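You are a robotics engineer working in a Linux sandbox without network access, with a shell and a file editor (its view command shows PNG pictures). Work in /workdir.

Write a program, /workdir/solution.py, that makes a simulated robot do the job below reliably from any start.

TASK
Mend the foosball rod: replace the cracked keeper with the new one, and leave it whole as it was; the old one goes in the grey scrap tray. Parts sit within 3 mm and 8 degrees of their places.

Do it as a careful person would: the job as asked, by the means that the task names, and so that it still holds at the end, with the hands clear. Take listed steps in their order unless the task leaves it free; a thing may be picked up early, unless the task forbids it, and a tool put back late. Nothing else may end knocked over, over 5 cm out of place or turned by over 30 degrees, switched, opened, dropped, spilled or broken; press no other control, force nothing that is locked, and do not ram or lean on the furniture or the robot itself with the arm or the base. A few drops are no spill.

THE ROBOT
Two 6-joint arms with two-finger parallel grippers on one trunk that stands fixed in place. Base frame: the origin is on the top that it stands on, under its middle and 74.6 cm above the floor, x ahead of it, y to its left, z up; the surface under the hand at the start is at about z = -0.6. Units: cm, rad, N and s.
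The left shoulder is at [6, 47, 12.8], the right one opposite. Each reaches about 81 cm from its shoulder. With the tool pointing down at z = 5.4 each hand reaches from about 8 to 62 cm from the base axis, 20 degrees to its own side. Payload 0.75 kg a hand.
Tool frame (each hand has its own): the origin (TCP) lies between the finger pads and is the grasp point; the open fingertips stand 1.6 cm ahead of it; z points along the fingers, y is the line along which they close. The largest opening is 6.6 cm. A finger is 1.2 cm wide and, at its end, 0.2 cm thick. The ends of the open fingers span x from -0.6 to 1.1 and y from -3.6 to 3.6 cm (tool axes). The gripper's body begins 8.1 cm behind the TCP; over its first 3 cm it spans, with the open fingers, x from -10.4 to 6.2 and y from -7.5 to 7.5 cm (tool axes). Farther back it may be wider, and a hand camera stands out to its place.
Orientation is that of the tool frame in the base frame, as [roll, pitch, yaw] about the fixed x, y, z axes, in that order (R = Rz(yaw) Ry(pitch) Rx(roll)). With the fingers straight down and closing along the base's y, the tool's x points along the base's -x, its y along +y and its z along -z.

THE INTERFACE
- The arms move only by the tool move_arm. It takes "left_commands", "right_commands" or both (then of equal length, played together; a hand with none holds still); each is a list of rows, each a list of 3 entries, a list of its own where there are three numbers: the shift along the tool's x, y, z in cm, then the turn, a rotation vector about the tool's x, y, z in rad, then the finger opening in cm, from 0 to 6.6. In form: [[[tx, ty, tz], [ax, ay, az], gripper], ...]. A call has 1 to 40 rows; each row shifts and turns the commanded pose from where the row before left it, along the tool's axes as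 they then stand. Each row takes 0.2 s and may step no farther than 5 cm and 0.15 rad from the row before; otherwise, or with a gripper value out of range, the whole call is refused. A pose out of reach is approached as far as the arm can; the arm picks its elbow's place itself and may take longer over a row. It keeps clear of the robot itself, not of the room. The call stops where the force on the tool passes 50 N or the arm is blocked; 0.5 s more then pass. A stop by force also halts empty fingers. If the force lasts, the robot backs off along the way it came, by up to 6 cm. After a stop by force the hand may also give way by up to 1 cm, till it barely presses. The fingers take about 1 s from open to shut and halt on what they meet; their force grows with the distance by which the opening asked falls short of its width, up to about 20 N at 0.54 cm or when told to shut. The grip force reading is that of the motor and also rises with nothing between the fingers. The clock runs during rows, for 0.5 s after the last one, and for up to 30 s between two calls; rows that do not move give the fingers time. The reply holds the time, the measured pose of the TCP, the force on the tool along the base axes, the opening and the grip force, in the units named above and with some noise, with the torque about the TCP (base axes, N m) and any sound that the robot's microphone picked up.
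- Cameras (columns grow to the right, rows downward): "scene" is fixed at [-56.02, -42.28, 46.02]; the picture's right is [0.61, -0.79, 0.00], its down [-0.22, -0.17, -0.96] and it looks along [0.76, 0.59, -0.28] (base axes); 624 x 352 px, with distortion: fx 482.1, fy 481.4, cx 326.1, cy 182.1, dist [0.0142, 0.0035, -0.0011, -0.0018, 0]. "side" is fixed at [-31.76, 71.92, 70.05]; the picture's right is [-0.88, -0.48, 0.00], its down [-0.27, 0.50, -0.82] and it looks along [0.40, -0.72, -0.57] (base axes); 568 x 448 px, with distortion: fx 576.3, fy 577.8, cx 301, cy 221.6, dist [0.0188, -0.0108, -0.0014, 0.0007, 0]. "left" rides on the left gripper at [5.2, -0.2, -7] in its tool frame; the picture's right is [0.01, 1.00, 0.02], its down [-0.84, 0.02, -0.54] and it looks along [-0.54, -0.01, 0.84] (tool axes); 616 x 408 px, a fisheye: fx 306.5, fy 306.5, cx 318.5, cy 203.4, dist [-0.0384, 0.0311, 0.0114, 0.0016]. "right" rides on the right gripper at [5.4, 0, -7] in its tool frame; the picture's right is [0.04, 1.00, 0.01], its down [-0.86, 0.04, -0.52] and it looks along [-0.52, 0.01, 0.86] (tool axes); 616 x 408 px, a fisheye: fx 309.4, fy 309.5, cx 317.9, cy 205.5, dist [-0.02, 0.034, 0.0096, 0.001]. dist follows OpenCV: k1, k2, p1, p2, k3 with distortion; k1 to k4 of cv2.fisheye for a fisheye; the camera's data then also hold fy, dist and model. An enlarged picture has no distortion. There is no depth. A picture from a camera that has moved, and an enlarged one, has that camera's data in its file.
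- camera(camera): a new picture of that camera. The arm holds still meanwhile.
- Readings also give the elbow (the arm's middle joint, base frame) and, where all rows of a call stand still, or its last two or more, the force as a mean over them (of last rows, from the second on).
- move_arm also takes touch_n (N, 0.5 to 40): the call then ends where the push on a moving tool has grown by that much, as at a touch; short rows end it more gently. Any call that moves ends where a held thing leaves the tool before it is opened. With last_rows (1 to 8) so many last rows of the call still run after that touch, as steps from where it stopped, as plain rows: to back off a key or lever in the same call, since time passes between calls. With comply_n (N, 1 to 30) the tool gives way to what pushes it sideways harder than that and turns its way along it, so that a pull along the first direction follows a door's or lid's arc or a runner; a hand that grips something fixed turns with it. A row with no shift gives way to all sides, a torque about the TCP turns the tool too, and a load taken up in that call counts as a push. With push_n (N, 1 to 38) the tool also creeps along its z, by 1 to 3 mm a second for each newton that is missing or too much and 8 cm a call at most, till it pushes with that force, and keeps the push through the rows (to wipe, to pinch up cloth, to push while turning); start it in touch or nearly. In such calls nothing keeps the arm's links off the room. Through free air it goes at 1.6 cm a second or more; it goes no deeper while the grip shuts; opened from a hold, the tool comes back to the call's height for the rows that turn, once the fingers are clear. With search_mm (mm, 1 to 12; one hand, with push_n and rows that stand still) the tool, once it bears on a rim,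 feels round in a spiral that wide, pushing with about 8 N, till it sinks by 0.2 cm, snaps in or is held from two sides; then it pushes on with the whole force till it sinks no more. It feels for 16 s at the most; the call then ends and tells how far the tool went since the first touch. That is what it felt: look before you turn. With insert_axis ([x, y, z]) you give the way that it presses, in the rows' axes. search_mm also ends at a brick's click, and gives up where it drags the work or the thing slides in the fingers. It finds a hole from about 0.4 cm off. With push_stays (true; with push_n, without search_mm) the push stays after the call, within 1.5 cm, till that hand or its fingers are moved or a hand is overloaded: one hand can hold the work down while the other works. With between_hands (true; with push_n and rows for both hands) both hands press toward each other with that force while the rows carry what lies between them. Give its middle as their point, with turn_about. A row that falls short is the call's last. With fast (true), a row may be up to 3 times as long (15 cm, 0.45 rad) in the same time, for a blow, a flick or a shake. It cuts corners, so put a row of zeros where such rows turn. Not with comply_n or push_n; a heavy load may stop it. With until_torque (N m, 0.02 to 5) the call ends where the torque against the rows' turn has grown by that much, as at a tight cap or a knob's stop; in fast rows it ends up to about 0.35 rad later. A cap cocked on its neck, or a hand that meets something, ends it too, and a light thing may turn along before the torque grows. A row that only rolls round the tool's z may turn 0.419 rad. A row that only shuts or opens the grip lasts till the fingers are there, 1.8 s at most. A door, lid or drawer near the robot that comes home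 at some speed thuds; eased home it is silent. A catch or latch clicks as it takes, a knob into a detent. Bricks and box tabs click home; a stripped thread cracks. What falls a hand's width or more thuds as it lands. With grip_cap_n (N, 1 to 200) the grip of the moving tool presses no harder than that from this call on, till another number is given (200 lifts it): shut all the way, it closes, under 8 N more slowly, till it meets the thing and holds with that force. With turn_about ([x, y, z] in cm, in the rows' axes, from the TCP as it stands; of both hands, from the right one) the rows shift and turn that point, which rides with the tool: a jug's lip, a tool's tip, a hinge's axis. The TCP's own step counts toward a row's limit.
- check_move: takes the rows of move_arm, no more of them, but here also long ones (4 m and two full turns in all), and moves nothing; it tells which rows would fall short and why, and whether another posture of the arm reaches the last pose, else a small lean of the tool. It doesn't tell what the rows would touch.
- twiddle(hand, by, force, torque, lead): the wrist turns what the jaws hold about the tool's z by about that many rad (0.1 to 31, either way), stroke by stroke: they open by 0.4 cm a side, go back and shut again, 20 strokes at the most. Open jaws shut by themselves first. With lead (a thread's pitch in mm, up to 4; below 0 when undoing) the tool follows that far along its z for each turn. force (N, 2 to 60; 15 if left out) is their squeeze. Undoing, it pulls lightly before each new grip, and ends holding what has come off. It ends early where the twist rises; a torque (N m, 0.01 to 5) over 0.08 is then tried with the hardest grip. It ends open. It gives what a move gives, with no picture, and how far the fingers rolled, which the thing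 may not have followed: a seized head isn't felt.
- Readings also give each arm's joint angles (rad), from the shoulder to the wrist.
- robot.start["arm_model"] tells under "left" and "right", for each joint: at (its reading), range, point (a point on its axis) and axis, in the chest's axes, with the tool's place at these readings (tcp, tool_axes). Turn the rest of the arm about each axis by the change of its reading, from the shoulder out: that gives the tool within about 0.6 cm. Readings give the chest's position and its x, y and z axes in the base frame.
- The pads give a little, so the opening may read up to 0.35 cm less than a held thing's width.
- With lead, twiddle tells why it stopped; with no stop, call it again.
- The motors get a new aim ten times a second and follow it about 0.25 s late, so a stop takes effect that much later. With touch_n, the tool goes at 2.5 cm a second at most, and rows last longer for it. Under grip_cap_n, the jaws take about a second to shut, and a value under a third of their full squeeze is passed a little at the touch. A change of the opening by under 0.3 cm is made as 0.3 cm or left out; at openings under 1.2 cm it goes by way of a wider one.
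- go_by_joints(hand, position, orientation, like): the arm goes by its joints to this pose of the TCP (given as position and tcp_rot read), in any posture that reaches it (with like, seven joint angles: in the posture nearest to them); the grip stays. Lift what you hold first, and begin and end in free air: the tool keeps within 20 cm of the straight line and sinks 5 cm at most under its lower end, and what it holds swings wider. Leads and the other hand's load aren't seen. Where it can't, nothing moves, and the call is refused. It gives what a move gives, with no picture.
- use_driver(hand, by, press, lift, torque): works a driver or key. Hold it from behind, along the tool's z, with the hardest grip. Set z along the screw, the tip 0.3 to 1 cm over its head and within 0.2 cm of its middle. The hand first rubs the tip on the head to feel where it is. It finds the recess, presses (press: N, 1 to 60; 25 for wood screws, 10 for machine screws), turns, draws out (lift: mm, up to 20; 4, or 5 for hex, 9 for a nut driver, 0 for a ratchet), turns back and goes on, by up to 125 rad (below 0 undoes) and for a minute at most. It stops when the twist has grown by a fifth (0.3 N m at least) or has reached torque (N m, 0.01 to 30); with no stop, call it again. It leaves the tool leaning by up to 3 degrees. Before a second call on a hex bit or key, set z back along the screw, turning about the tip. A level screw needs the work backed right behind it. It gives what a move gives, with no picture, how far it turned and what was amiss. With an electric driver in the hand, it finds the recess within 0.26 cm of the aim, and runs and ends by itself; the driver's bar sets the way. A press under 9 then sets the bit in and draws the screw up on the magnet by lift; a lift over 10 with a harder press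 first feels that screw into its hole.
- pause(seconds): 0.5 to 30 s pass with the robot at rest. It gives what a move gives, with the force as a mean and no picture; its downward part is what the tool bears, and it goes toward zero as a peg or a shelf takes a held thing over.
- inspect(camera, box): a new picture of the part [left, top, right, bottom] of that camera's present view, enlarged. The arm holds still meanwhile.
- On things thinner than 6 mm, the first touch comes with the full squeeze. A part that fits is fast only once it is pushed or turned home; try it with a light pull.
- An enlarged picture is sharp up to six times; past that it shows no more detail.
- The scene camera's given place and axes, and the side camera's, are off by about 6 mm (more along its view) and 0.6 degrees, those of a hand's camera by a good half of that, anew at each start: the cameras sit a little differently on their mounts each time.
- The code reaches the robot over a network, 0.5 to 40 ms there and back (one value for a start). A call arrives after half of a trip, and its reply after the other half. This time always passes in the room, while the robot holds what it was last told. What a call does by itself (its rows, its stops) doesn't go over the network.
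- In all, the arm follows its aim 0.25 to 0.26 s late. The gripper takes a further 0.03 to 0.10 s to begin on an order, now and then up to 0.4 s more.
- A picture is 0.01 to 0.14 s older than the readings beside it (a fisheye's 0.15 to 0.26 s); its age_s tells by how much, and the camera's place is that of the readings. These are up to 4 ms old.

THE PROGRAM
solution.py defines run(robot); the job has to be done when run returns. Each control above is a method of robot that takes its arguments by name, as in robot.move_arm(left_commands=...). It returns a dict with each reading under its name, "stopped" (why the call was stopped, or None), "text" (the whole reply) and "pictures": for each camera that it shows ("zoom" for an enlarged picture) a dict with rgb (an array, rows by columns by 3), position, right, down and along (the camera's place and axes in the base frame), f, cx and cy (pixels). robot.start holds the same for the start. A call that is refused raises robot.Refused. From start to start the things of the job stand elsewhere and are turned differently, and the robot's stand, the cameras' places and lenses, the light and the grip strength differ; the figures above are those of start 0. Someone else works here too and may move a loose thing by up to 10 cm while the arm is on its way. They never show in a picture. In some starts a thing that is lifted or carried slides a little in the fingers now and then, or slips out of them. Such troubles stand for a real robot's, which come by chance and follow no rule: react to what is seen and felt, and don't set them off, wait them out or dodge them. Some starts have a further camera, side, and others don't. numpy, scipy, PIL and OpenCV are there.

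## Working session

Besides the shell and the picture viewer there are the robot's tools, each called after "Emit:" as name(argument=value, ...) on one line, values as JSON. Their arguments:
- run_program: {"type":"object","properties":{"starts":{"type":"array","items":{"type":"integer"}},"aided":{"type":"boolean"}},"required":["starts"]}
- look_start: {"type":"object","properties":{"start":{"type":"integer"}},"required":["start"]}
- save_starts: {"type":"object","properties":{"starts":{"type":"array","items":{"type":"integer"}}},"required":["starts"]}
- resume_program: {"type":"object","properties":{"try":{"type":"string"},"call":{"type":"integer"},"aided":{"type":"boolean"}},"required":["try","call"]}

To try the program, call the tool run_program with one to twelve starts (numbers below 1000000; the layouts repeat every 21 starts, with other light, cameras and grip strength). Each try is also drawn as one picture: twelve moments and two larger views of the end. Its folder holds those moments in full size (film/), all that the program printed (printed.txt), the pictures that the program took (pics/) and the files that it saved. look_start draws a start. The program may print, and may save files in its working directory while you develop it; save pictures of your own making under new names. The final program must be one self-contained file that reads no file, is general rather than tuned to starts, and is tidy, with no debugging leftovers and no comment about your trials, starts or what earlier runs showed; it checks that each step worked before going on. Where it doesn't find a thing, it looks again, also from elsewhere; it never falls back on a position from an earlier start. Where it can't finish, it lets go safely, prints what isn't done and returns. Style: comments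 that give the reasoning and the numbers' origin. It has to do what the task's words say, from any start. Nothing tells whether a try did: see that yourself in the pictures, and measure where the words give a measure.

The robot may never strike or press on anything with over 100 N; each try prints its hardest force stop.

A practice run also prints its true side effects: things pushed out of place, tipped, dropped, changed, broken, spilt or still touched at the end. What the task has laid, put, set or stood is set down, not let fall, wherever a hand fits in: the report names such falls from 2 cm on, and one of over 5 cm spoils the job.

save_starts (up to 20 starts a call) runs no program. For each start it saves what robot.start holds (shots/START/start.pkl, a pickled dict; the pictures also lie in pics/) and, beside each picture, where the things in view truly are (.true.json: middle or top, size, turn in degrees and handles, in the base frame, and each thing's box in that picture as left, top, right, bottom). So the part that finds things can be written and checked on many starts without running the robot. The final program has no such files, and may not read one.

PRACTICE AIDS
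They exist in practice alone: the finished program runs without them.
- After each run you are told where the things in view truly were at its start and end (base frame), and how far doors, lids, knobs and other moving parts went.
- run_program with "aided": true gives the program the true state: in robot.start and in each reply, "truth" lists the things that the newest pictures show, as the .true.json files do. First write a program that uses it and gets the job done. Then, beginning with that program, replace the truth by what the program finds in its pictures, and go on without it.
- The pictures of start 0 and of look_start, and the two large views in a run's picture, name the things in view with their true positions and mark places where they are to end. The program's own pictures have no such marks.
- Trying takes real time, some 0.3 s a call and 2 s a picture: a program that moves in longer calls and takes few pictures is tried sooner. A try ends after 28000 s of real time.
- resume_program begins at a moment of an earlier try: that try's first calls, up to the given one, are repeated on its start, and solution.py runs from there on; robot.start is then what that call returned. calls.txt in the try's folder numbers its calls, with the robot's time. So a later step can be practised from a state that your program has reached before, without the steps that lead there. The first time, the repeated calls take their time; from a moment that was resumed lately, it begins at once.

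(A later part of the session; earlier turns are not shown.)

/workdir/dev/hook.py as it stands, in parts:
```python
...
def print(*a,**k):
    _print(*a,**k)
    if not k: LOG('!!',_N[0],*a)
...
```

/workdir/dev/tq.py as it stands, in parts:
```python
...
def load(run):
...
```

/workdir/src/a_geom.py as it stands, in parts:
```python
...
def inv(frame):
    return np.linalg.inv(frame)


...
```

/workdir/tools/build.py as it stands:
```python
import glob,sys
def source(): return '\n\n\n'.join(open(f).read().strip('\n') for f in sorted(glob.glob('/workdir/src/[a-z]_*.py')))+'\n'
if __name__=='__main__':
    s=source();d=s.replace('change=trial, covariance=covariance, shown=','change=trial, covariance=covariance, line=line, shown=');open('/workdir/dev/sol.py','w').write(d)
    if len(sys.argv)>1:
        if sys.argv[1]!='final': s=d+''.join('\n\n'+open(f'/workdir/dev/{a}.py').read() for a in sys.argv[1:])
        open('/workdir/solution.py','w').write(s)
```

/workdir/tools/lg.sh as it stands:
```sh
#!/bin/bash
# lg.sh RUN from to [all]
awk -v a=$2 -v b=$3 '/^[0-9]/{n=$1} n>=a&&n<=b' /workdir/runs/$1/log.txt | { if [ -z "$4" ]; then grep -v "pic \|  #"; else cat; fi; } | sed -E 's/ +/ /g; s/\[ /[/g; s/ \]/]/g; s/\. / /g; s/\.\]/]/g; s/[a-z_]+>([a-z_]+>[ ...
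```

Emit:
run_program(starts=[312,313,314,315,316,317,318,319,320,321,322,323])

```text
start 312: the program ran to its end; ended at 495 s after 385 calls; force stops 0; side effects: none; picture: runs/032_start312/film.png
truly, at the start (base frame, cm): new keeper middle [26.8, -0.7, 6.1], turned 169.0 degrees; yellow lock pin middle [18.8, -0.4, 9.5], turned -89.0 degrees; black end bumper middle [20.0, -13.0, 9.5], turned 91.0 degrees; cracked keeper middle [19.7, -0.4, 7.4], turned -89.0 degrees; grey scrap tray top [3.7, 17.4, -0.1], turned -99.0 degrees; leaflet middle [45.6, 7.5, 12.8], turned -97.0 degrees; figure holder middle [5.1, -17.9, 1.2], turned -66.0 degrees; grey scrap tray middle [3.7, 17.4, 1.2], turned -99.0 degrees
truly, at the end (base frame, cm): new keeper middle [19.7, -0.4, 7.4], turned 91.0 degrees; yellow lock pin middle [18.8, -0.4, 9.5], turned -89.0 degrees; black end bumper middle [20.0, -13.0, 9.5], turned -179.0 degrees; cracked keeper middle [3.6, 16.7, 1.7], turned 83.0 degrees; grey scrap tray top [3.8, 17.7, -0.1], turned -99.0 degrees; figure holder middle [5.1, -17.9, 1.2], turned -66.0 degrees; grey scrap tray middle [3.8, 17.7, 1.2], turned -99.0 degrees; leaflet middle [45.6, 7.5, 12.8], turned -97.0 degrees
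The rod is mended.

start 313: the program ran to its end; ended at 460 s after 368 calls; force stops 0; side effects: none; picture: runs/032_start313/film.png
truly, at the start (base frame, cm): new keeper middle [8.8, -20.1, 5.7], turned -81.0 degrees; yellow lock pin middle [15.6, -5.8, 9.2], turned -100.0 degrees; black end bumper middle [14.3, -18.3, 9.2], turned 80.0 degrees; cracked keeper middle [16.5, -5.9, 7.1], turned -100.0 degrees; grey scrap tray top [4.0, 14.8, -0.5], turned -98.0 degrees; leaflet middle [43.0, 1.8, 12.4], turned -80.0 degrees; grey scrap tray middle [4.0, 14.8, 0.8], turned -98.0 degrees
truly, at the end (base frame, cm): new keeper middle [16.5, -5.9, 7.1], turned -100.0 degrees; yellow lock pin middle [15.6, -5.8, 9.2], turned -99.0 degrees; black end bumper middle [14.3, -18.3, 9.2], turned -10.0 degrees; cracked keeper middle [4.4, 13.6, 1.3], turned -74.0 degrees; grey scrap tray top [4.0, 14.8, -0.5], turned -98.0 degrees; figure holder middle [-3.6, -17.5, 0.9], turned -127.0 degrees; grey scrap tray middle [4.0, 14.8, 0.8], turned -98.0 degrees; leaflet middle [43.0, 1.8, 12.4], turned -80.0 degrees
The rod is mended.

start 314: the program ran to its end; ended at 467 s after 375 calls; force stops 0; side effects: none; picture: runs/032_start314/film.png
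truly, at the start (base frame, cm): 
truly, at the end (base frame, cm): 
The rod is mended.

start 315: the program ran to its end; ended at 437 s after 376 calls; force stops 0; side effects: none; picture: runs/032_start315/film.png
truly, at the start (base frame, cm): new keeper middle [22.3, -9.3, 6.0], turned -18.0 degrees; yellow lock pin middle [13.7, -2.6, 9.4], turned -103.0 degrees; black end bumper middle [11.8, -15.0, 9.4], turned 77.0 degrees; cracked keeper middle [14.6, -2.8, 7.3], turned -103.0 degrees; grey scrap tray top [3.7, 17.8, -0.2], turned -105.0 degrees; leaflet middle [44.0, -6.5, 12.7], turned -98.0 degrees; grey scrap tray middle [3.7, 17.8, 1.1], turned -105.0 degrees; figure holder middle [-0.2, -15.1, 1.1], turned -61.0 degrees
truly, at the end (base frame, cm): new keeper middle [14.6, -2.7, 7.3], turned 77.0 degrees; yellow lock pin middle [13.7, -2.5, 9.4], turned -104.0 degrees; black end bumper middle [11.8, -15.0, 9.4], turned -13.0 degrees; cracked keeper middle [3.8, 16.2, 1.6], turned -88.0 degrees; grey scrap tray top [3.7, 17.6, -0.2], turned -106.0 degrees; figure holder middle [-0.2, -15.1, 1.1], turned -61.0 degrees; grey scrap tray middle [3.7, 17.6, 1.1], turned -106.0 degrees; leaflet middle [44.0, -6.5, 12.7], turned -98.0 degrees
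The rod is mended.

start 316: the program ran to its end; ended at 454 s after 373 calls; force stops 0; side effects: none; picture: runs/032_start316/film.png
truly, at the start (base frame, cm): 
truly, at the end (base frame, cm): 
The rod is mended.

start 317: the program ran to its end; ended at 433 s after 366 calls; force stops 0; side effects: none; picture: runs/032_start317/film.png
truly, at the start (base frame, cm): new keeper middle [13.2, -19.6, 5.8], turned 48.0 degrees; yellow lock pin middle [18.5, 0.1, 9.3], turned -92.0 degrees; black end bumper middle [19.0, -12.5, 9.3], turned 88.0 degrees; cracked keeper middle [19.4, 0.1, 7.2], turned -92.0 degrees; grey scrap tray top [5.2, 18.3, -0.3], turned -89.0 degrees; leaflet middle [40.5, 7.0, 12.6], turned -111.0 degrees; figure holder middle [7.4, -11.6, 1.0], turned -96.0 degrees; grey scrap tray middle [5.2, 18.3, 0.9], turned -89.0 degrees
truly, at the end (base frame, cm): new keeper middle [19.4, 0.1, 7.2], turned 88.0 degrees; yellow lock pin middle [18.4, 0.1, 9.3], turned -92.0 degrees; black end bumper middle [19.0, -12.5, 9.3], turned 178.0 degrees; cracked keeper middle [5.6, 17.3, 1.5], turned -88.0 degrees; grey scrap tray top [5.2, 18.3, -0.3], turned -89.0 degrees; figure holder middle [7.4, -11.6, 1.0], turned -96.0 degrees; grey scrap tray middle [5.2, 18.3, 0.9], turned -89.0 degrees; leaflet middle [40.5, 7.0, 12.6], turned -111.0 degrees
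The rod is mended.

start 318: the program ran to its end; ended at 529 s after 421 calls; force stops 0; side effects: none; picture: runs/032_start318/film.png
truly, at the start (base frame, cm): new keeper middle [17.3, -14.1, 6.5], turned 101.0 degrees; yellow lock pin middle [13.6, 0.1, 9.9], turned -100.0 degrees; black end bumper middle [12.4, -12.4, 9.9], turned 80.0 degrees; cracked keeper middle [14.6, 0.0, 7.8], turned -100.0 degrees; grey scrap tray top [0.8, 19.6, 0.4], turned -96.0 degrees; leaflet middle [37.3, -10.0, 13.2], turned -93.0 degrees; figure holder middle [-1.7, -10.6, 1.6], turned -108.0 degrees; grey scrap tray middle [0.8, 19.6, 1.8], turned -96.0 degrees
truly, at the end (base frame, cm): new keeper middle [14.5, 0.0, 7.8], turned 80.0 degrees; yellow lock pin middle [13.7, 0.1, 10.0], turned -100.0 degrees; black end bumper middle [12.4, -12.4, 9.9], turned 170.0 degrees; cracked keeper middle [0.3, 17.9, 2.2], turned -88.0 degrees; grey scrap tray top [0.8, 19.5, 0.4], turned -96.0 degrees; leaflet middle [37.3, -10.0, 13.2], turned -93.0 degrees; figure holder middle [-1.7, -10.6, 1.6], turned -108.0 degrees; grey scrap tray middle [0.8, 19.5, 1.8], turned -96.0 degrees
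The rod is mended.

start 319: the program ran to its end; ended at 579 s after 465 calls; force stops 0; side effects: none; picture: runs/032_start319/film.png
truly, at the start (base frame, cm): new keeper middle [23.7, -7.5, 5.9], turned -54.0 degrees; yellow lock pin middle [19.6, -1.0, 9.4], turned -94.0 degrees; black end bumper middle [19.7, -13.6, 9.4], turned 86.0 degrees; cracked keeper middle [20.6, -1.1, 7.3], turned -94.0 degrees; grey scrap tray top [9.0, 17.2, -0.2], turned -95.0 degrees; leaflet middle [41.2, 8.8, 12.6], turned -95.0 degrees; figure holder middle [13.2, -11.0, 1.1], turned -53.0 degrees; grey scrap tray middle [9.0, 17.2, 1.2], turned -95.0 degrees
truly, at the end (base frame, cm): new keeper middle [20.6, -1.2, 7.3], turned -95.0 degrees; yellow lock pin middle [19.7, -1.0, 9.4], turned -94.0 degrees; black end bumper middle [19.7, -13.6, 9.4], turned 176.0 degrees; cracked keeper middle [8.0, 15.3, 1.6], turned 66.0 degrees; grey scrap tray top [9.0, 17.2, -0.2], turned -95.0 degrees; figure holder middle [13.2, -11.0, 1.1], turned -53.0 degrees; grey scrap tray middle [9.0, 17.2, 1.2], turned -95.0 degrees; leaflet middle [41.2, 8.8, 12.6], turned -95.0 degrees
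Setback: the cracked keeper doesn't get down to its place.
The rod is mended.

start 320: the program ran to its end; ended at 462 s after 400 calls; force stops 0; side effects: none; picture: runs/032_start320/film.png
truly, at the start (base frame, cm): new keeper middle [19.1, -16.0, 6.3], turned 85.0 degrees; yellow lock pin middle [11.1, -1.9, 9.8], turned -102.0 degrees; black end bumper middle [9.4, -14.4, 9.8], turned 78.0 degrees; cracked keeper middle [12.0, -2.1, 7.6], turned -102.0 degrees; grey scrap tray top [1.9, 18.6, 0.1], turned -121.0 degrees; leaflet middle [39.4, -4.8, 13.0], turned -115.0 degrees; grey scrap tray middle [1.9, 18.6, 1.5], turned -121.0 degrees
truly, at the end (base frame, cm): 
Setback: the cracked keeper doesn't get down to its place.
The rod is mended.

start 321: the program ran to its end; ended at 440 s after 363 calls; force stops 0; side effects: none; picture: runs/032_start321/film.png
truly, at the start (base frame, cm): new keeper middle [26.3, -10.4, 6.3], turned -112.0 degrees; yellow lock pin middle [17.0, -1.4, 9.8], turned -92.0 degrees; black end bumper middle [17.5, -14.0, 9.8], turned 88.0 degrees; cracked keeper middle [18.0, -1.4, 7.7], turned -92.0 degrees; grey scrap tray top [2.9, 17.1, 0.1], turned -103.0 degrees; leaflet middle [45.3, 5.5, 13.0], turned -88.0 degrees; figure holder middle [1.8, -15.4, 1.5], turned -148.0 degrees; grey scrap tray middle [2.9, 17.1, 1.4], turned -103.0 degrees
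truly, at the end (base frame, cm): new keeper middle [17.9, -1.4, 7.7], turned -92.0 degrees; yellow lock pin middle [17.0, -1.4, 9.8], turned -92.0 degrees; black end bumper middle [17.5, -14.0, 9.8], turned -2.0 degrees; cracked keeper middle [2.8, 17.0, 1.9], turned 87.0 degrees; grey scrap tray top [2.8, 17.5, 0.1], turned -103.0 degrees; figure holder middle [1.8, -15.4, 1.5], turned -148.0 degrees; grey scrap tray middle [2.8, 17.5, 1.4], turned -103.0 degrees; leaflet middle [45.3, 5.5, 13.0], turned -88.0 degrees
The rod is mended.

start 322: the program ran to its end; ended at 466 s after 394 calls; force stops 0; side effects: none; picture: runs/032_start322/film.png
truly, at the start (base frame, cm): new keeper middle [5.3, -19.8, 5.7], turned -25.0 degrees; yellow lock pin middle [14.8, 0.3, 9.1], turned -94.0 degrees; black end bumper middle [14.9, -12.3, 9.1], turned 86.0 degrees; cracked keeper middle [15.8, 0.2, 7.0], turned -94.0 degrees; grey scrap tray top [2.0, 19.5, -0.5], turned -90.0 degrees; leaflet middle [39.7, -2.9, 12.4], turned -82.0 degrees; figure holder middle [2.0, -9.8, 0.8], turned -94.0 degrees; grey scrap tray middle [2.0, 19.5, 0.8], turned -90.0 degrees
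truly, at the end (base frame, cm): new keeper middle [15.8, 0.2, 7.0], turned -94.0 degrees; yellow lock pin middle [14.8, 0.3, 9.1], turned -93.0 degrees; black end bumper middle [14.9, -12.3, 9.1], turned -4.0 degrees; cracked keeper middle [1.5, 18.8, 1.3], turned 89.0 degrees; grey scrap tray top [2.0, 19.4, -0.5], turned -90.0 degrees; figure holder middle [2.0, -9.8, 0.8], turned -94.0 degrees; grey scrap tray middle [2.0, 19.4, 0.8], turned -90.0 degrees; leaflet middle [39.7, -2.9, 12.4], turned -82.0 degrees
The rod is mended.

start 323: the program ran to its end; ended at 443 s after 385 calls; force stops 0; side effects: none; picture: runs/032_start323/film.png
truly, at the start (base frame, cm): new keeper middle [-0.3, -19.8, 6.2], turned 76.0 degrees; yellow lock pin middle [10.0, -0.9, 9.6], turned -104.0 degrees; black end bumper middle [7.8, -13.3, 9.6], turned 76.0 degrees; cracked keeper middle [10.9, -1.1, 7.5], turned -104.0 degrees; grey scrap tray top [-0.4, 20.3, 0.0], turned -94.0 degrees; leaflet middle [32.0, -9.0, 12.9], turned -88.0 degrees; grey scrap tray middle [-0.4, 20.3, 1.5], turned -94.0 degrees
truly, at the end (base frame, cm): new keeper middle [10.9, -1.1, 7.5], turned 76.0 degrees; yellow lock pin middle [10.0, -0.9, 9.6], turned -104.0 degrees; black end bumper middle [7.8, -13.3, 9.6], turned -14.0 degrees; cracked keeper middle [-0.4, 19.6, 1.8], turned 95.0 degrees; grey scrap tray top [-0.3, 19.9, 0.0], turned -94.0 degrees; leaflet middle [32.0, -9.0, 12.9], turned -88.0 degrees; grey scrap tray middle [-0.3, 19.9, 1.5], turned -94.0 degrees; figure holder middle [-8.8, -12.1, 1.3], turned -126.0 degrees
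The rod is mended.
```

```bash
cd /workdir && ls runs/032_start320 runs/032_start320/film; python3 - <<'E'
import cv2,numpy as np
for s in 314,316,320: print(cv2.imread(f'/workdir/runs/032_start{s}/film.png').shape)
E
tail -22 runs/032_start320/calls.txt | cut -c1-120
```

```text
runs/032_start320:
calls.txt
film
film.png
pics
printed.txt
solution.py

runs/032_start320/film:
00_0s.png
01_24s.png
02_47s.png
03_66s.png
04_90s.png
05_117s.png
06_157s.png
07_199s.png
08_251s.png
09_302s.png
10_375s.png
11_462s.png
(1000, 1280, 3)
(1000, 1280, 3)
(1000, 1280, 3)
379 456.8 s inspect
380 456.9 s inspect
381 460.3 s move_arm
382 460.3 s inspect
383 460.4 s inspect
384 460.4 s inspect
385 460.5 s inspect
386 460.6 s inspect
387 460.7 s inspect
388 460.7 s inspect
389 460.8 s inspect
390 460.9 s inspect
391 460.9 s inspect
392 461.0 s inspect
393 461.1 s inspect
394 461.1 s inspect
395 461.2 s inspect
396 461.3 s inspect
397 461.3 s inspect
398 461.4 s inspect
399 461.5 s inspect
400 461.5 s inspect
```

View /workdir/runs/032_start320/film.png

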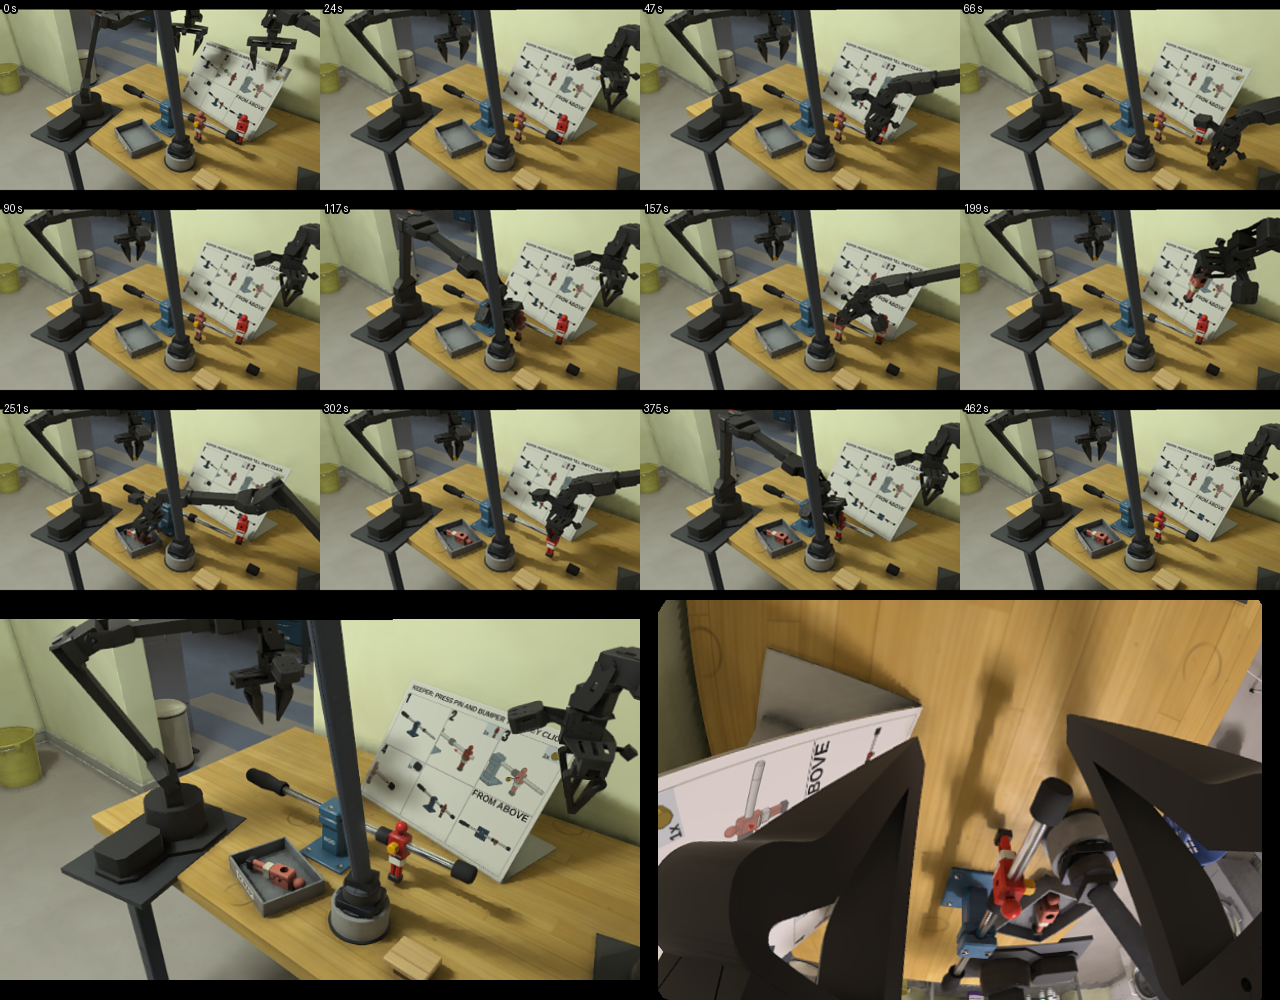

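```bash
cd /workdir && ls runs/032_start320/pics | sed -n 1,14p | tr '\n' ' '; cat $(ls runs/032_start320/pics/*zoom*.json | sed -n 10p) | tr -d ' \n' | cut -c1-500; cat > tools/before_after.py <<'E'
"""before_after.py RUN... : the fixed scene camera's close picture at the start, and its last pictures warped into the same view"""
import sys,glob,json,os,cv2,numpy as np
rows=[]
for run in sys.argv[1:]:
    D=f'/workdir/runs/{run}/pics/';s=json.load(open(D+'000_scene.json'))
    F=sorted([f for f in glob.glob(D+'*.json') if '/000_' not in f and 'true' not in f],key=lambda f:int(os.path.basename(f).split('_')[0]))
    P=[(f,j) for f in F if np.allclose((j:=json.load(open(f)))['position'],s['position'],atol=.02)]
    def M(j): return np.array([[j['f'],0,j['cx']],[0,j['f'],j['cy']],[0,0,1]])@np.array([j['right'],j['down'],j['along']])
    # the survey's close picture is the last of the first unbroken run of scene pictures
    k=0
    while F.index(P[k+1][0])==F.index(P[k][0])+1: k+=1
    f0,j0=P[k];a=cv2.imread(f0[:-5]+'.png');b=np.zeros_like(a)
    for f,j in sorted([p for p in P if F.index(p[0])>=len(F)-19],key=lambda p:p[1]['f']):
        im=cv2.imread(f[:-5]+'.png');H=M(j0)@np.linalg.inv(M(j))
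        m=cv2.warpPerspective(np.ones(im.shape[:2],np.float32),H,a.shape[1::-1])>.999;b[m]=cv2.warpPerspective(im,H,a.shape[1::-1])[m]
    c=b.copy();c[cv2.Canny(cv2.GaussianBlur(a,(0,0),1),30,70)>0]=(0,255,0)
    print(run,'px per 3 mm at 90 cm',round(j0['f']*.3/90,1))
    rows.append(cv2.resize(np.hstack([a,c]),(1248,352)))
cv2.imwrite('/workdir/pics/ba.png',np.vstack(rows))
E
python3 tools/before_after.py 032_start314 032_start316 032_start320
```

```text
000_left.json 000_left.png 000_right.json 000_right.png 000_scene.json 000_scene.png 000_side.json 000_side.png 003_zoom.json 003_zoom.png 006_zoom.json 006_zoom.png 007_zoom.json 007_zoom.png {"position":[-57.5,-22.49,62.33],"right":[0.4691,-0.8832,0.0],"down":[-0.4587,-0.2436,-0.8545],"along":[0.7547,0.4008,-0.5194],"f":1840.3,"cx":-116.5,"cy":-7.1,"age_s":0.055}
032_start314 px per 3 mm at 90 cm 7.2
032_start316 px per 3 mm at 90 cm 5.7
032_start320 px per 3 mm at 90 cm 6.1
```

View /workdir/pics/ba.png

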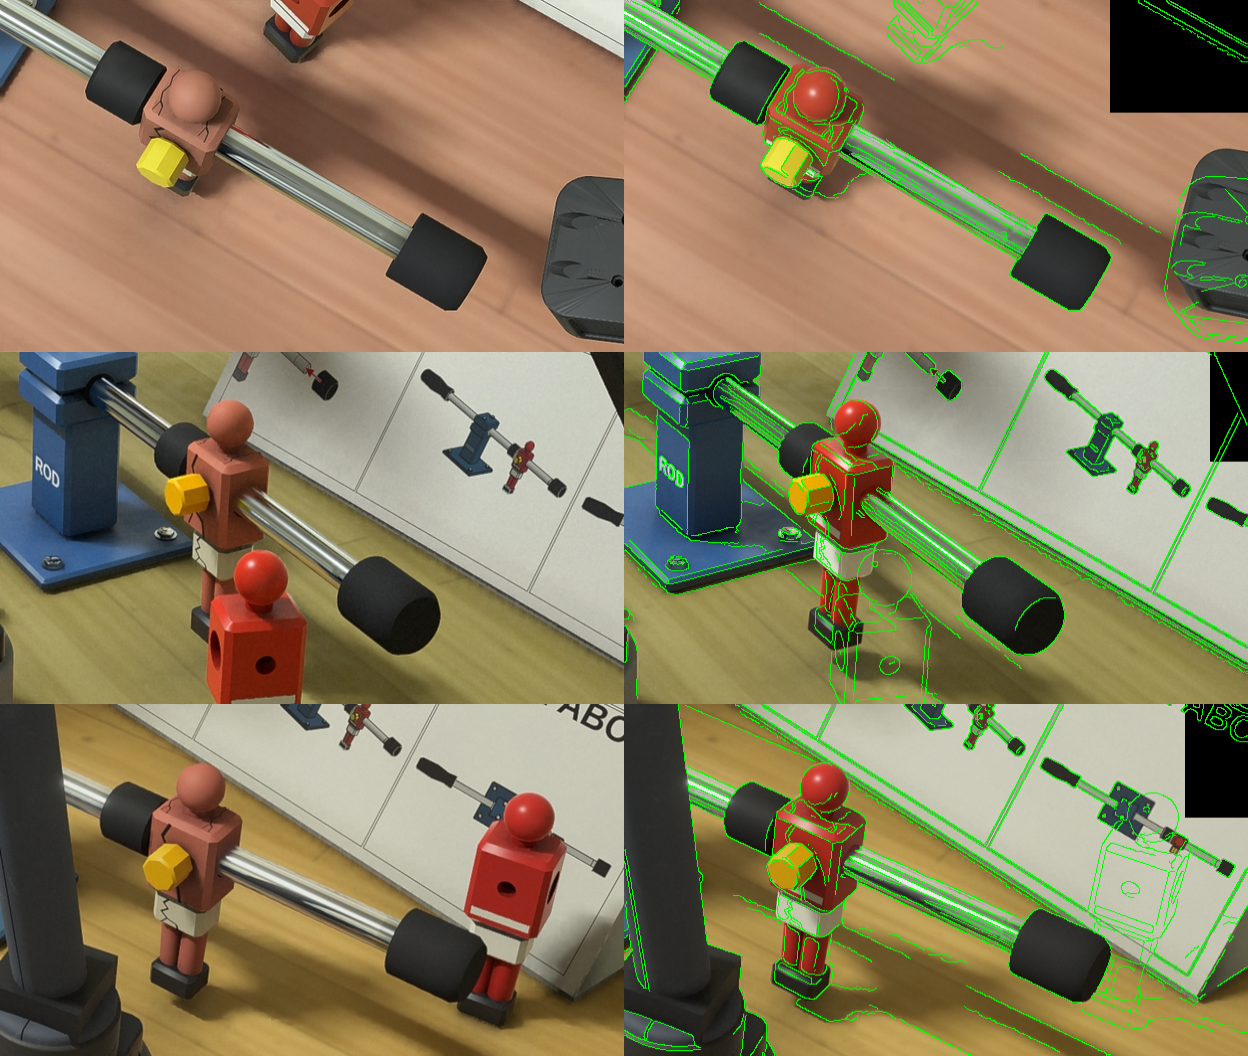

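```bash
cd /workdir && python3 tools/before_after.py 032_start313 032_start321 032_start312 032_start317 >/dev/null && python3 - <<'E'
import cv2,numpy as np,glob
a=cv2.imread('/workdir/pics/ba.png');t=[a[i*352:(i+1)*352,624:] for i in range(4)]
t+=[cv2.resize(cv2.imread(sorted(glob.glob(f'/workdir/runs/032_start{s}/film/*.png'))[-1]),(624,352)) for s in(314,316)]
t=[x.copy() for x in t]
for x,l in zip(t,['313 same turn','321 same turn','312 half turn','317 half turn','314 end','316 end']): cv2.putText(x,l,(4,18),0,.6,(0,255,255),2)
cv2.imwrite('/workdir/pics/ba2.png',np.vstack([np.hstack(t[i:i+2]) for i in(0,2,4)]))
E
```

```text
(no output)
```

View /workdir/pics/ba2.png

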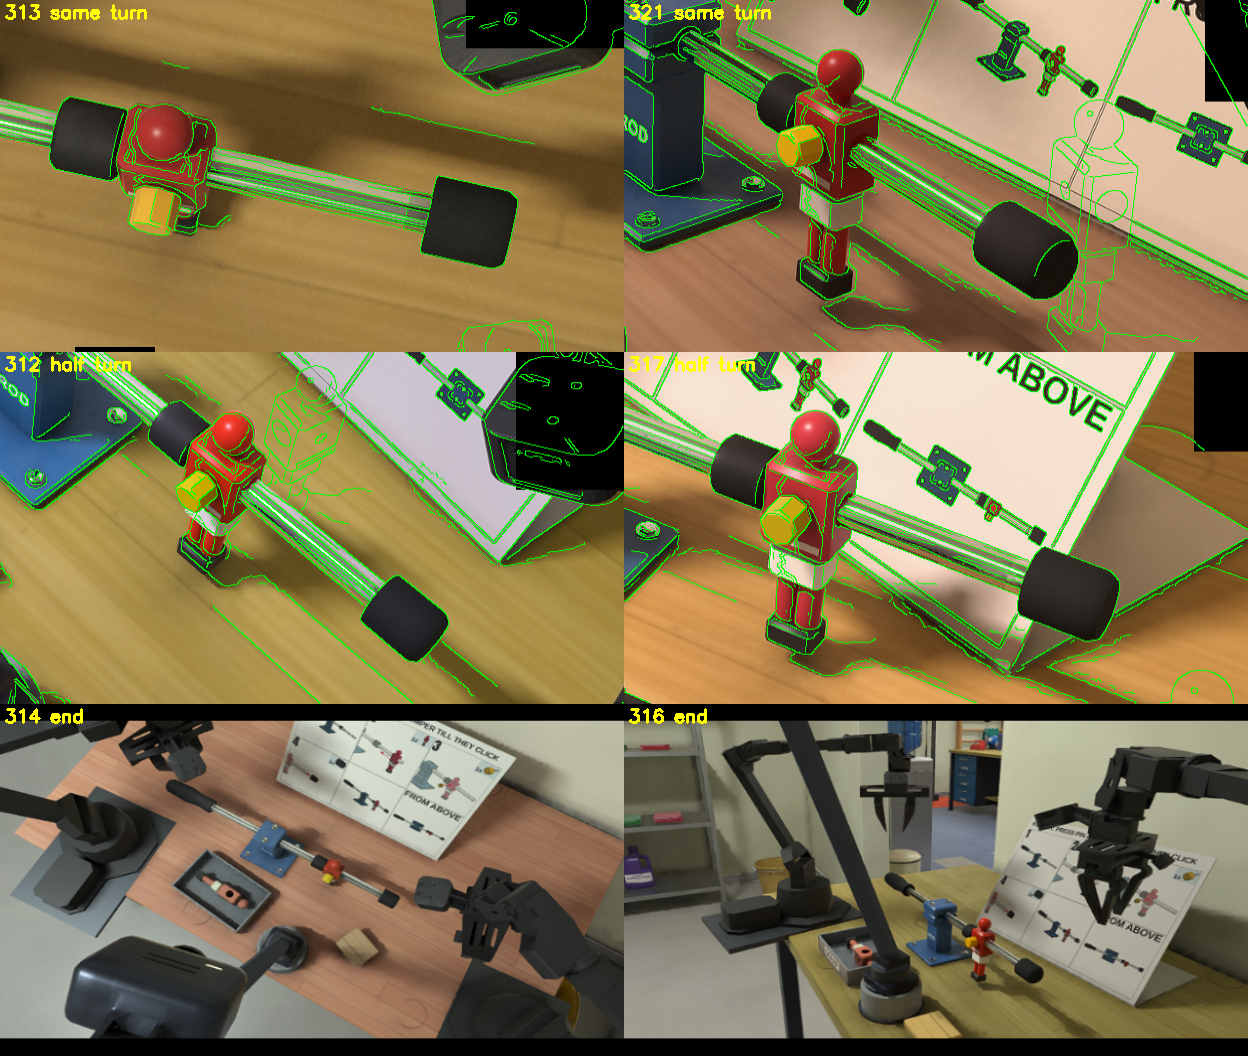

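```bash
cd /workdir && python3 - <<'E'
import sys,glob,json,os,cv2,numpy as np
T={321:([17.9,-1.4,7.7],'same'),322:([15.8,.2,7.0],'same'),319:([20.6,-1.2,7.3],'same'),317:([19.4,.1,7.2],'half'),315:([14.6,-2.7,7.3],'half')};t=[]
for n,(p,l) in T.items():
    D=f'/workdir/runs/032_start{n}/pics/';s=json.load(open(D+'000_scene.json'))
    F=sorted([f for f in glob.glob(D+'*.json') if '/000_' not in f and 'true' not in f],key=lambda f:int(os.path.basename(f).split('_')[0]))
    P=[(f,j) for f in F[-19:] if np.allclose((j:=json.load(open(f)))['position'],s['position'],atol=.02)]
    f,j=P[1];M=np.array([[j['f'],0,j['cx']],[0,j['f'],j['cy']],[0,0,1]])@np.array([j['right'],j['down'],j['along']]);u=M@(np.array(p)-j['position']);k=j['f']/u[2]
    im=cv2.resize(cv2.getRectSubPix(cv2.imread(f[:-5]+'.png'),(int(7*k),int(10*k)),tuple(u[:2]/u[2])),(245,350),interpolation=cv2.INTER_CUBIC);cv2.putText(im,f'{n} {l}',(4,18),0,.6,(0,255,255),2);t.append(im)
cv2.imwrite('/workdir/pics/stripe.png',np.hstack(t))
E
```

```text
(no output)
```

View /workdir/pics/stripe.png

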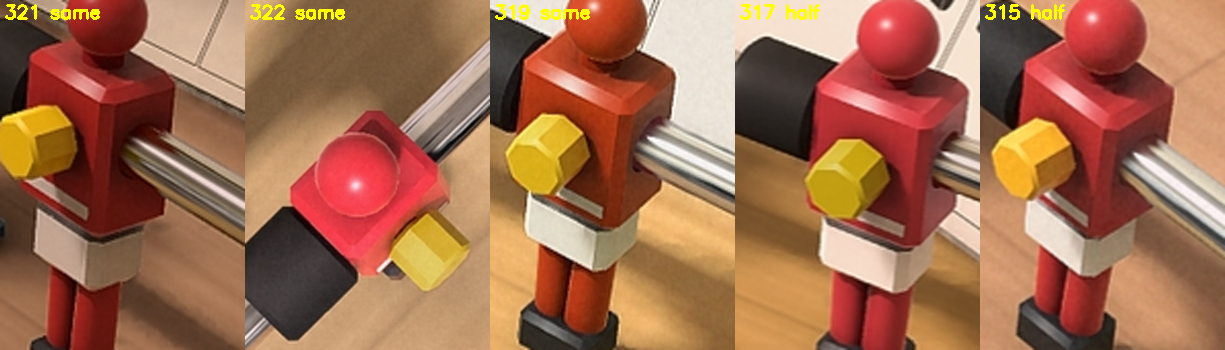

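```bash
cd /workdir && cp solution.py old/final_032.py && cp -r src old/v32 && python3 tools/build.py hook
```

```text
(no output)
```

Emit:
run_program(starts=[319,320,12,54], aided=true)

```text
start 319: the program ran to its end; ended at 587 s after 456 calls; force stops 0; side effects: none; picture: runs/033_start319/film.png
truly, at the start (base frame, cm): new keeper middle [23.7, -7.5, 5.9], turned -54.0 degrees; yellow lock pin middle [19.6, -1.0, 9.4], turned -94.0 degrees; black end bumper middle [19.7, -13.6, 9.4], turned 86.0 degrees; cracked keeper middle [20.6, -1.1, 7.3], turned -94.0 degrees; grey scrap tray top [9.0, 17.2, -0.2], turned -95.0 degrees; leaflet middle [41.2, 8.8, 12.6], turned -95.0 degrees; figure holder middle [13.2, -11.0, 1.1], turned -53.0 degrees; grey scrap tray middle [9.0, 17.2, 1.2], turned -95.0 degrees
truly, at the end (base frame, cm): new keeper middle [20.6, -1.2, 7.3], turned 85.0 degrees; yellow lock pin middle [19.7, -1.0, 9.4], turned -93.0 degrees; black end bumper middle [19.7, -13.6, 9.4], turned 176.0 degrees; cracked keeper middle [8.9, 16.0, 1.6], turned 86.0 degrees; grey scrap tray top [9.0, 16.9, -0.2], turned -95.0 degrees; figure holder middle [13.2, -11.0, 1.1], turned -53.0 degrees; grey scrap tray middle [9.0, 16.9, 1.2], turned -95.0 degrees; leaflet middle [41.2, 8.8, 12.6], turned -95.0 degrees
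Setback: the new keeper isn't home.
The rod is mended.

start 320: the program ran to its end; ended at 449 s after 384 calls; force stops 0; side effects: none; picture: runs/033_start320/film.png
truly, at the start (base frame, cm): new keeper middle [19.1, -16.0, 6.3], turned 85.0 degrees; yellow lock pin middle [11.1, -1.9, 9.8], turned -102.0 degrees; black end bumper middle [9.4, -14.4, 9.8], turned 78.0 degrees; cracked keeper middle [12.0, -2.1, 7.6], turned -102.0 degrees; grey scrap tray top [1.9, 18.6, 0.1], turned -121.0 degrees; leaflet middle [39.4, -4.8, 13.0], turned -115.0 degrees; grey scrap tray middle [1.9, 18.6, 1.5], turned -121.0 degrees
truly, at the end (base frame, cm): 
Setback: the cracked keeper doesn't get down to its place.
The rod is mended.

start 12: the program ran to its end; ended at 718 s after 662 calls; force stops 0; side effects: none; picture: runs/033_start12/film.png
truly, at the start (base frame, cm): new keeper middle [11.9, -20.7, 5.7], turned -77.0 degrees; yellow lock pin middle [8.4, -2.2, 9.2], turned -104.0 degrees; black end bumper middle [6.2, -14.6, 9.2], turned 76.0 degrees; cracked keeper middle [9.4, -2.4, 7.1], turned -104.0 degrees; grey scrap tray top [0.2, 17.8, -0.4], turned -97.0 degrees; leaflet middle [36.4, -11.6, 12.5], turned -111.0 degrees; figure holder middle [-0.3, -12.1, 0.9], turned 64.0 degrees; grey scrap tray middle [0.2, 17.8, 1.1], turned -97.0 degrees
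truly, at the end (base frame, cm): new keeper middle [9.3, -2.5, 7.1], turned -104.0 degrees; yellow lock pin middle [8.4, -2.2, 9.2], turned -104.0 degrees; black end bumper middle [6.2, -14.6, 9.2], turned 166.0 degrees; cracked keeper middle [0.5, 19.6, 1.4], turned 83.0 degrees; grey scrap tray top [0.2, 17.8, -0.4], turned -97.0 degrees; leaflet middle [36.4, -11.6, 12.5], turned -111.0 degrees; figure holder middle [-0.3, -12.1, 0.9], turned 64.0 degrees; grey scrap tray middle [0.2, 17.8, 1.1], turned -97.0 degrees
Setback: the cracked keeper needs a better grip.
Setback: the lock pin doesn't go in.
The rod is mended.

start 54: the program ran to its end; ended at 557 s after 470 calls; force stops 0; side effects: none; picture: runs/033_start54/film.png
truly, at the start (base frame, cm): new keeper middle [11.9, -20.7, 5.7], turned -77.0 degrees; yellow lock pin middle [8.4, -2.2, 9.2], turned -104.0 degrees; black end bumper middle [6.2, -14.6, 9.2], turned 76.0 degrees; cracked keeper middle [9.4, -2.4, 7.1], turned -104.0 degrees; grey scrap tray top [0.2, 17.8, -0.4], turned -97.0 degrees; leaflet middle [36.4, -11.6, 12.5], turned -111.0 degrees; grey scrap tray middle [0.2, 17.8, 1.1], turned -97.0 degrees; figure holder middle [-0.3, -12.1, 0.9], turned 64.0 degrees
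truly, at the end (base frame, cm): new keeper middle [9.4, -2.4, 7.1], turned -103.0 degrees; yellow lock pin middle [8.4, -2.2, 9.2], turned -104.0 degrees; black end bumper middle [6.2, -14.6, 9.2], turned -14.0 degrees; cracked keeper middle [3.3, 17.7, 1.4], turned 84.0 degrees; grey scrap tray top [0.3, 17.8, -0.4], turned -97.0 degrees; leaflet middle [36.4, -11.6, 12.5], turned -111.0 degrees; figure holder middle [-0.3, -12.1, 0.9], turned 64.0 degrees; grey scrap tray middle [0.3, 17.8, 1.1], turned -97.0 degrees
Setback: the cracked keeper needs a better grip.
The rod is mended.
```

```bash
cd /workdir && grep '!!' runs/033_start{319,320,12}/log.txt; n=$(grep -m1 '!!' runs/033_start320/log.txt | cut -d' ' -f2); W=170 tools/lg.sh 033_start320 $((n-12)) $((n+32))
```

```text
runs/033_start319/log.txt:!! 285 Setback: the new keeper isn't home.
runs/033_start319/log.txt:!! 456 The rod is mended.
runs/033_start320/log.txt:!! 177 Setback: the cracked keeper doesn't get down to its place.
runs/033_start320/log.txt:!! 384 The rod is mended.
runs/033_start12/log.txt:!! 180 Setback: the cracked keeper needs a better grip.
runs/033_start12/log.txt:!! 410 Setback: the lock pin doesn't go in.
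runs/033_start12/log.txt:!! 662 The rod is mended.
165 t199 r carry>travel 30 p [2.4 4.21 15.74] F [7 1 -4] g 2.73 33.3
166 t205 r carry>travel 30 p [-18.24 9.86 20.04] F [-4 0 4] g 2.73 33.4
167 t212 r carry>travel 29 p [-17.49 -12.98 1.38] F [17 4 -3] g 2.73 33.6
 => check_hold old [-17.54 -13.14 0.93 -11.18 52.73 0.77] hand [0.1 -0.01 0.46] x [-0.87 -0 -0.5]
 => stayed tray [-17.96 -14.26 -10.2 0.5 -0.72 161.33]
175 t215 r scrap>settle 9 p [-17.48 -13.19 -2.08] F [-18 -5 -0] g 2.73 33.0
176 t219 r step>scrap 17 p [-15.2 -13.7 -5.38] F [-1 0 9] g 2.73 33.8
177 t221 r set_down>slide>relax 7 p [-15.2 -13.72 -5.43] F [2 1 4] g 2.73 33.2
!! 177 Setback: the cracked keeper doesn't get down to its place.
178 t223 r recover>relax 7 p [-15.21 -13.72 -5.43] F [12 4 3] g 2.73 33.2
 => stayed tray [-17.99 -14.29 -10.19 0.32 -0.8 162.01]
 => check_hold old [-14.98 -13.89 -5.81 -11.98 73.2 -1.77] hand [0.32 -0 0.44] x [-0.66 -0 -0.75]
183 t227 r carry>travel 14 p [-16.06 -12.94 -0.94] F [15 3 -2] g 2.73 33.1
 => check_hold old [-16.01 -13.09 -1.46 -6.73 66.54 -27.31] hand [0.33 -0 0.44] x [-0.66 -0 -0.75]
 => stayed tray [-17.98 -14.31 -10.16 0.11 -0.78 162]
191 t229 r scrap>settle 6 p [-16.02 -13.06 -0.08] F [-17 -4 1] g 2.73 32.6
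192 t232 r scrap>settle 9 p [-16.25 -13.38 -3.34] F [-2 -1 3] g 2.73 32.9
193 t236 r step>scrap 17 p [-16.07 -14.02 -5.13] F [-1 0 11] g 2.73 33.3
194 t238 r set_down>slide>relax 7 p [-16 -14.08 -5.32] F [-6 -1 6] g 2.73 32.4
195 t239 r set_down>let_go>grip 5 p [-15.8 -14.24 -5.7] F [-2 -0 3] g 4.23 0.2
196 t243 r set_down>let_go 14 p [-12.6 -12.81 -0.92] F [-13 -4 -1] g 4.23 0.1
 => let_go old [-15.19 -14.37 -7.72 7.4 89.56 -7.9]
203 t251 r fetch>retire>travel 34 p [22.66 9.67 14.53] F [-6 1 3] g 4.23 0.0
 => stayed new [12.12 9.77 -1.36 -0.14 -0.09 6.61]
 => stayed bumper [10.89 -1.27 -8.34 -1.3 0.02 -0.88]
```

```bash
cd /workdir && W=130 tools/lg.sh 033_start319 274 286; echo; grep -n "=> let_go new" runs/033_start12/log.txt; W=125 tools/lg.sh 033_start12 325 412 | awk '/check_hold/ || NR%2==0' | cut -c1-112 | head -70
```

```text
274 t351 r press>slide 5 p [4.69 0.03 0.7] F [8 -3 1] g 2.74 33.0
275 t352 r press>slide 5 p [3.38 0.04 0.72] F [9 -2 0] g 2.74 32.7
276 t354 r press>slide 5 p [2.39 0.04 0.7] F [9 -2 -0] g 2.74 32.8
277 t355 r press>slide 5 p [2.08 0.04 0.72] F [20 -4 3] g 2.74 32.7
278 t357 r press>slide 5 p [2.07 0.06 0.72] F [31 -5 4] g 2.74 32.9
279 t359 r press>slide>relax 7 p [2.06 0.03 0.74] F [13 -2 -1] g 2.74 33.1
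 => check_hold new [2.12 0.06 0.04 0.2 -1.33 0] hand [0.13 -0.02 0.64] x [-0.99 0 0.17]
281 t361 r let_go>grip 5 p [2 0.01 0.74] F [7 -2 0] g 4.25 0.0
282 t364 r put_on>let_go 14 p [2.82 0.01 7.31] F [-0 -0 -5] g 4.25 0.1
 => let_go new [2.09 0.03 0 -1.47 -0.07 0.01]
!! 285 Setback: the new keeper isn't home.
286 t366 r recover>relax 7 p [2.83 0.06 7.3] F [-6 1 0] g 4.25 0.1

596:   => let_go new [-0.03 -0.05  0.01  1.35 -0.22  0.1 ]
 => check_hold pin [3.25 0.1 0.34 0.63 0.29 -0.3] hand [-0.13 0.01 0.57] x [0.99 -0.01 -0.14]
326 t351 l thread>press>slide 5 p [-0.12 -5.56 0.87] F [-5 -2 -1] g 1.67 21.6
328 t354 l thread>press>slide 5 p [-0.03 -4.96 1.22] F [-8 -6 -1] g 1.67 21.7
330 t359 l thread>press>slide 9 p [0.12 -4.63 1.58] F [-6 -12 1] g 1.67 21.8
332 t363 l thread>press>slide 9 p [0.24 -4.49 1.78] F [-8 -19 3] g 1.67 21.8
334 t367 l thread>press>slide>relax 7 p [0.35 -4.36 2.04] F [-6 -2 -3] g 1.67 21.7
 => check_hold pin [1.84 0.54 1.51 1.41 1.23 0.71] hand [-0.12 0.01 0.55] x [0.99 -0.01 -0.11]
336 t369 l thread>slide 5 p [0.5 -4.48 2.19] F [10 3 -0] g 1.67 22.0
338 t373 l thread>slide 5 p [0.71 -5.69 2.28] F [4 2 -4] g 1.67 22.0
 => check_hold pin [3.25 0.92 1.78 1.52 1.08 0.56] hand [-0.12 0.01 0.54] x [0.99 -0.01 -0.11]
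 => check_hold pin [3.15 0.24 0.79 0.87 0.69 0.29] hand [-0.13 0.01 0.55] x [0.99 -0.01 -0.11]
 => check_hold pin [3.15 0.23 0.78 0.88 0.79 0.31] hand [-0.13 0.01 0.55] x [0.99 -0.01 -0.1]
 => check_hold pin [3.15 0.22 0.78 0.87 0.84 0.35] hand [-0.13 0.01 0.55] x [0.99 -0.01 -0.1]
 => check_hold pin [3.12 0.24 0.75 0.92 0.68 0.25] hand [-0.15 0 0.59] x [0.99 -0.01 -0.11]
 => check_hold pin [3.11 0.24 0.74 0.96 0.7 0.23] hand [-0.15 0 0.59] x [0.99 -0.01 -0.11]
 => check_hold pin [3.12 0.24 0.74 0.94 0.48 0.02] hand [-0.15 0 0.58] x [0.99 -0.01 -0.11]
 => check_hold pin [2.67 0.13 0.37 0.54 0.36 0.07] hand [-0.13 0 0.56] x [0.99 -0.01 -0.1]
 => check_hold pin [2.4 0.09 0.16 0.2 0.39 0.11] hand [-0.13 0.01 0.54] x [1 -0 -0.09]
366 t388 l thread>press>slide 5 p [0.09 -4.43 0.69] F [-10 -4 -1] g 1.67 22.0
368 t392 l thread>press>slide 9 p [0.19 -4.43 0.71] F [-7 -11 2] g 1.67 22.2
370 t396 l thread>press>slide 9 p [0.19 -4.41 0.74] F [-11 -20 -1] g 1.67 22.3
 => check_hold pin [1.92 0.35 0.24 -0.13 -0.47 0.08] hand [-0.12 0.01 0.53] x [1 -0 -0.09]
374 t402 l thread>slide 9 p [0.26 -5.19 0.61] F [9 2 0] g 1.67 21.5
376 t405 l thread>slide 5 p [0.31 -5.65 0.54] F [8 3 0] g 1.67 22.6
 => check_hold pin [3.18 0.32 -0.08 -0.83 -1.68 -0.67] hand [-0.12 0 0.55] x [0.99 -0 -0.11]
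 => check_hold pin [2.94 0.05 -0.39 -0.35 -0.18 0.4] hand [-0.11 0.01 0.53] x [0.99 -0 -0.11]
 => check_hold pin [3.07 -0.04 -0.11 -0.1 0.03 0.22] hand [-0.1 0.01 0.53] x [0.99 -0 -0.11]
 => check_hold pin [3.08 -0.01 -0.16 -0.09 0.13 -0.42] hand [-0.12 0.01 0.56] x [0.99 -0 -0.11]
 => check_hold pin [2.66 0 -0.03 0.24 0.25 0.06] hand [-0.13 0.01 0.55] x [0.99 -0 -0.1]
 => check_hold pin [2.35 -0.12 -0.03 0.2 0.31 0.25] hand [-0.12 0.01 0.53] x [1 -0.01 -0.09]
394 t420 l thread>press>slide 5 p [-0.13 -4.38 0.82] F [-10 -5 -2] g 1.67 22.1
396 t424 l thread>press>slide 9 p [-0.05 -4.33 0.95] F [-9 -10 -1] g 1.67 22.1
398 t429 l thread>press>slide 9 p [0 -4.24 1.06] F [-11 -19 -1] g 1.67 22.1
400 t433 l thread>press>slide 5 p [0.04 -4.01 1.16] F [-12 -23 0] g 1.67 21.9
 => check_hold pin [1.58 0.21 0.69 0.35 0.82 1.39] hand [-0.09 0 0.52] x [1 -0.01 -0.06]
404 t439 l thread>slide 9 p [0.32 -5 1.28] F [2 0 -2] g 1.67 21.6
406 t442 l thread>slide 5 p [0.46 -5.65 1.27] F [3 1 -2] g 1.67 21.7
 => check_hold pin [3.23 0.61 0.82 0.15 1.1 1.37] hand [-0.08 0.01 0.51] x [1 -0.01 -0.06]
411 t446 l recover>relax 7 p [0.45 -5.66 1.27] F [-2 -0 -3] g 1.67 21.8
 => check_hold pin [3.28 0.77 0.82 0.42 1.1 1.37] hand [-0.09 0.01 0.52] x [1 -0.01 -0.06]
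```

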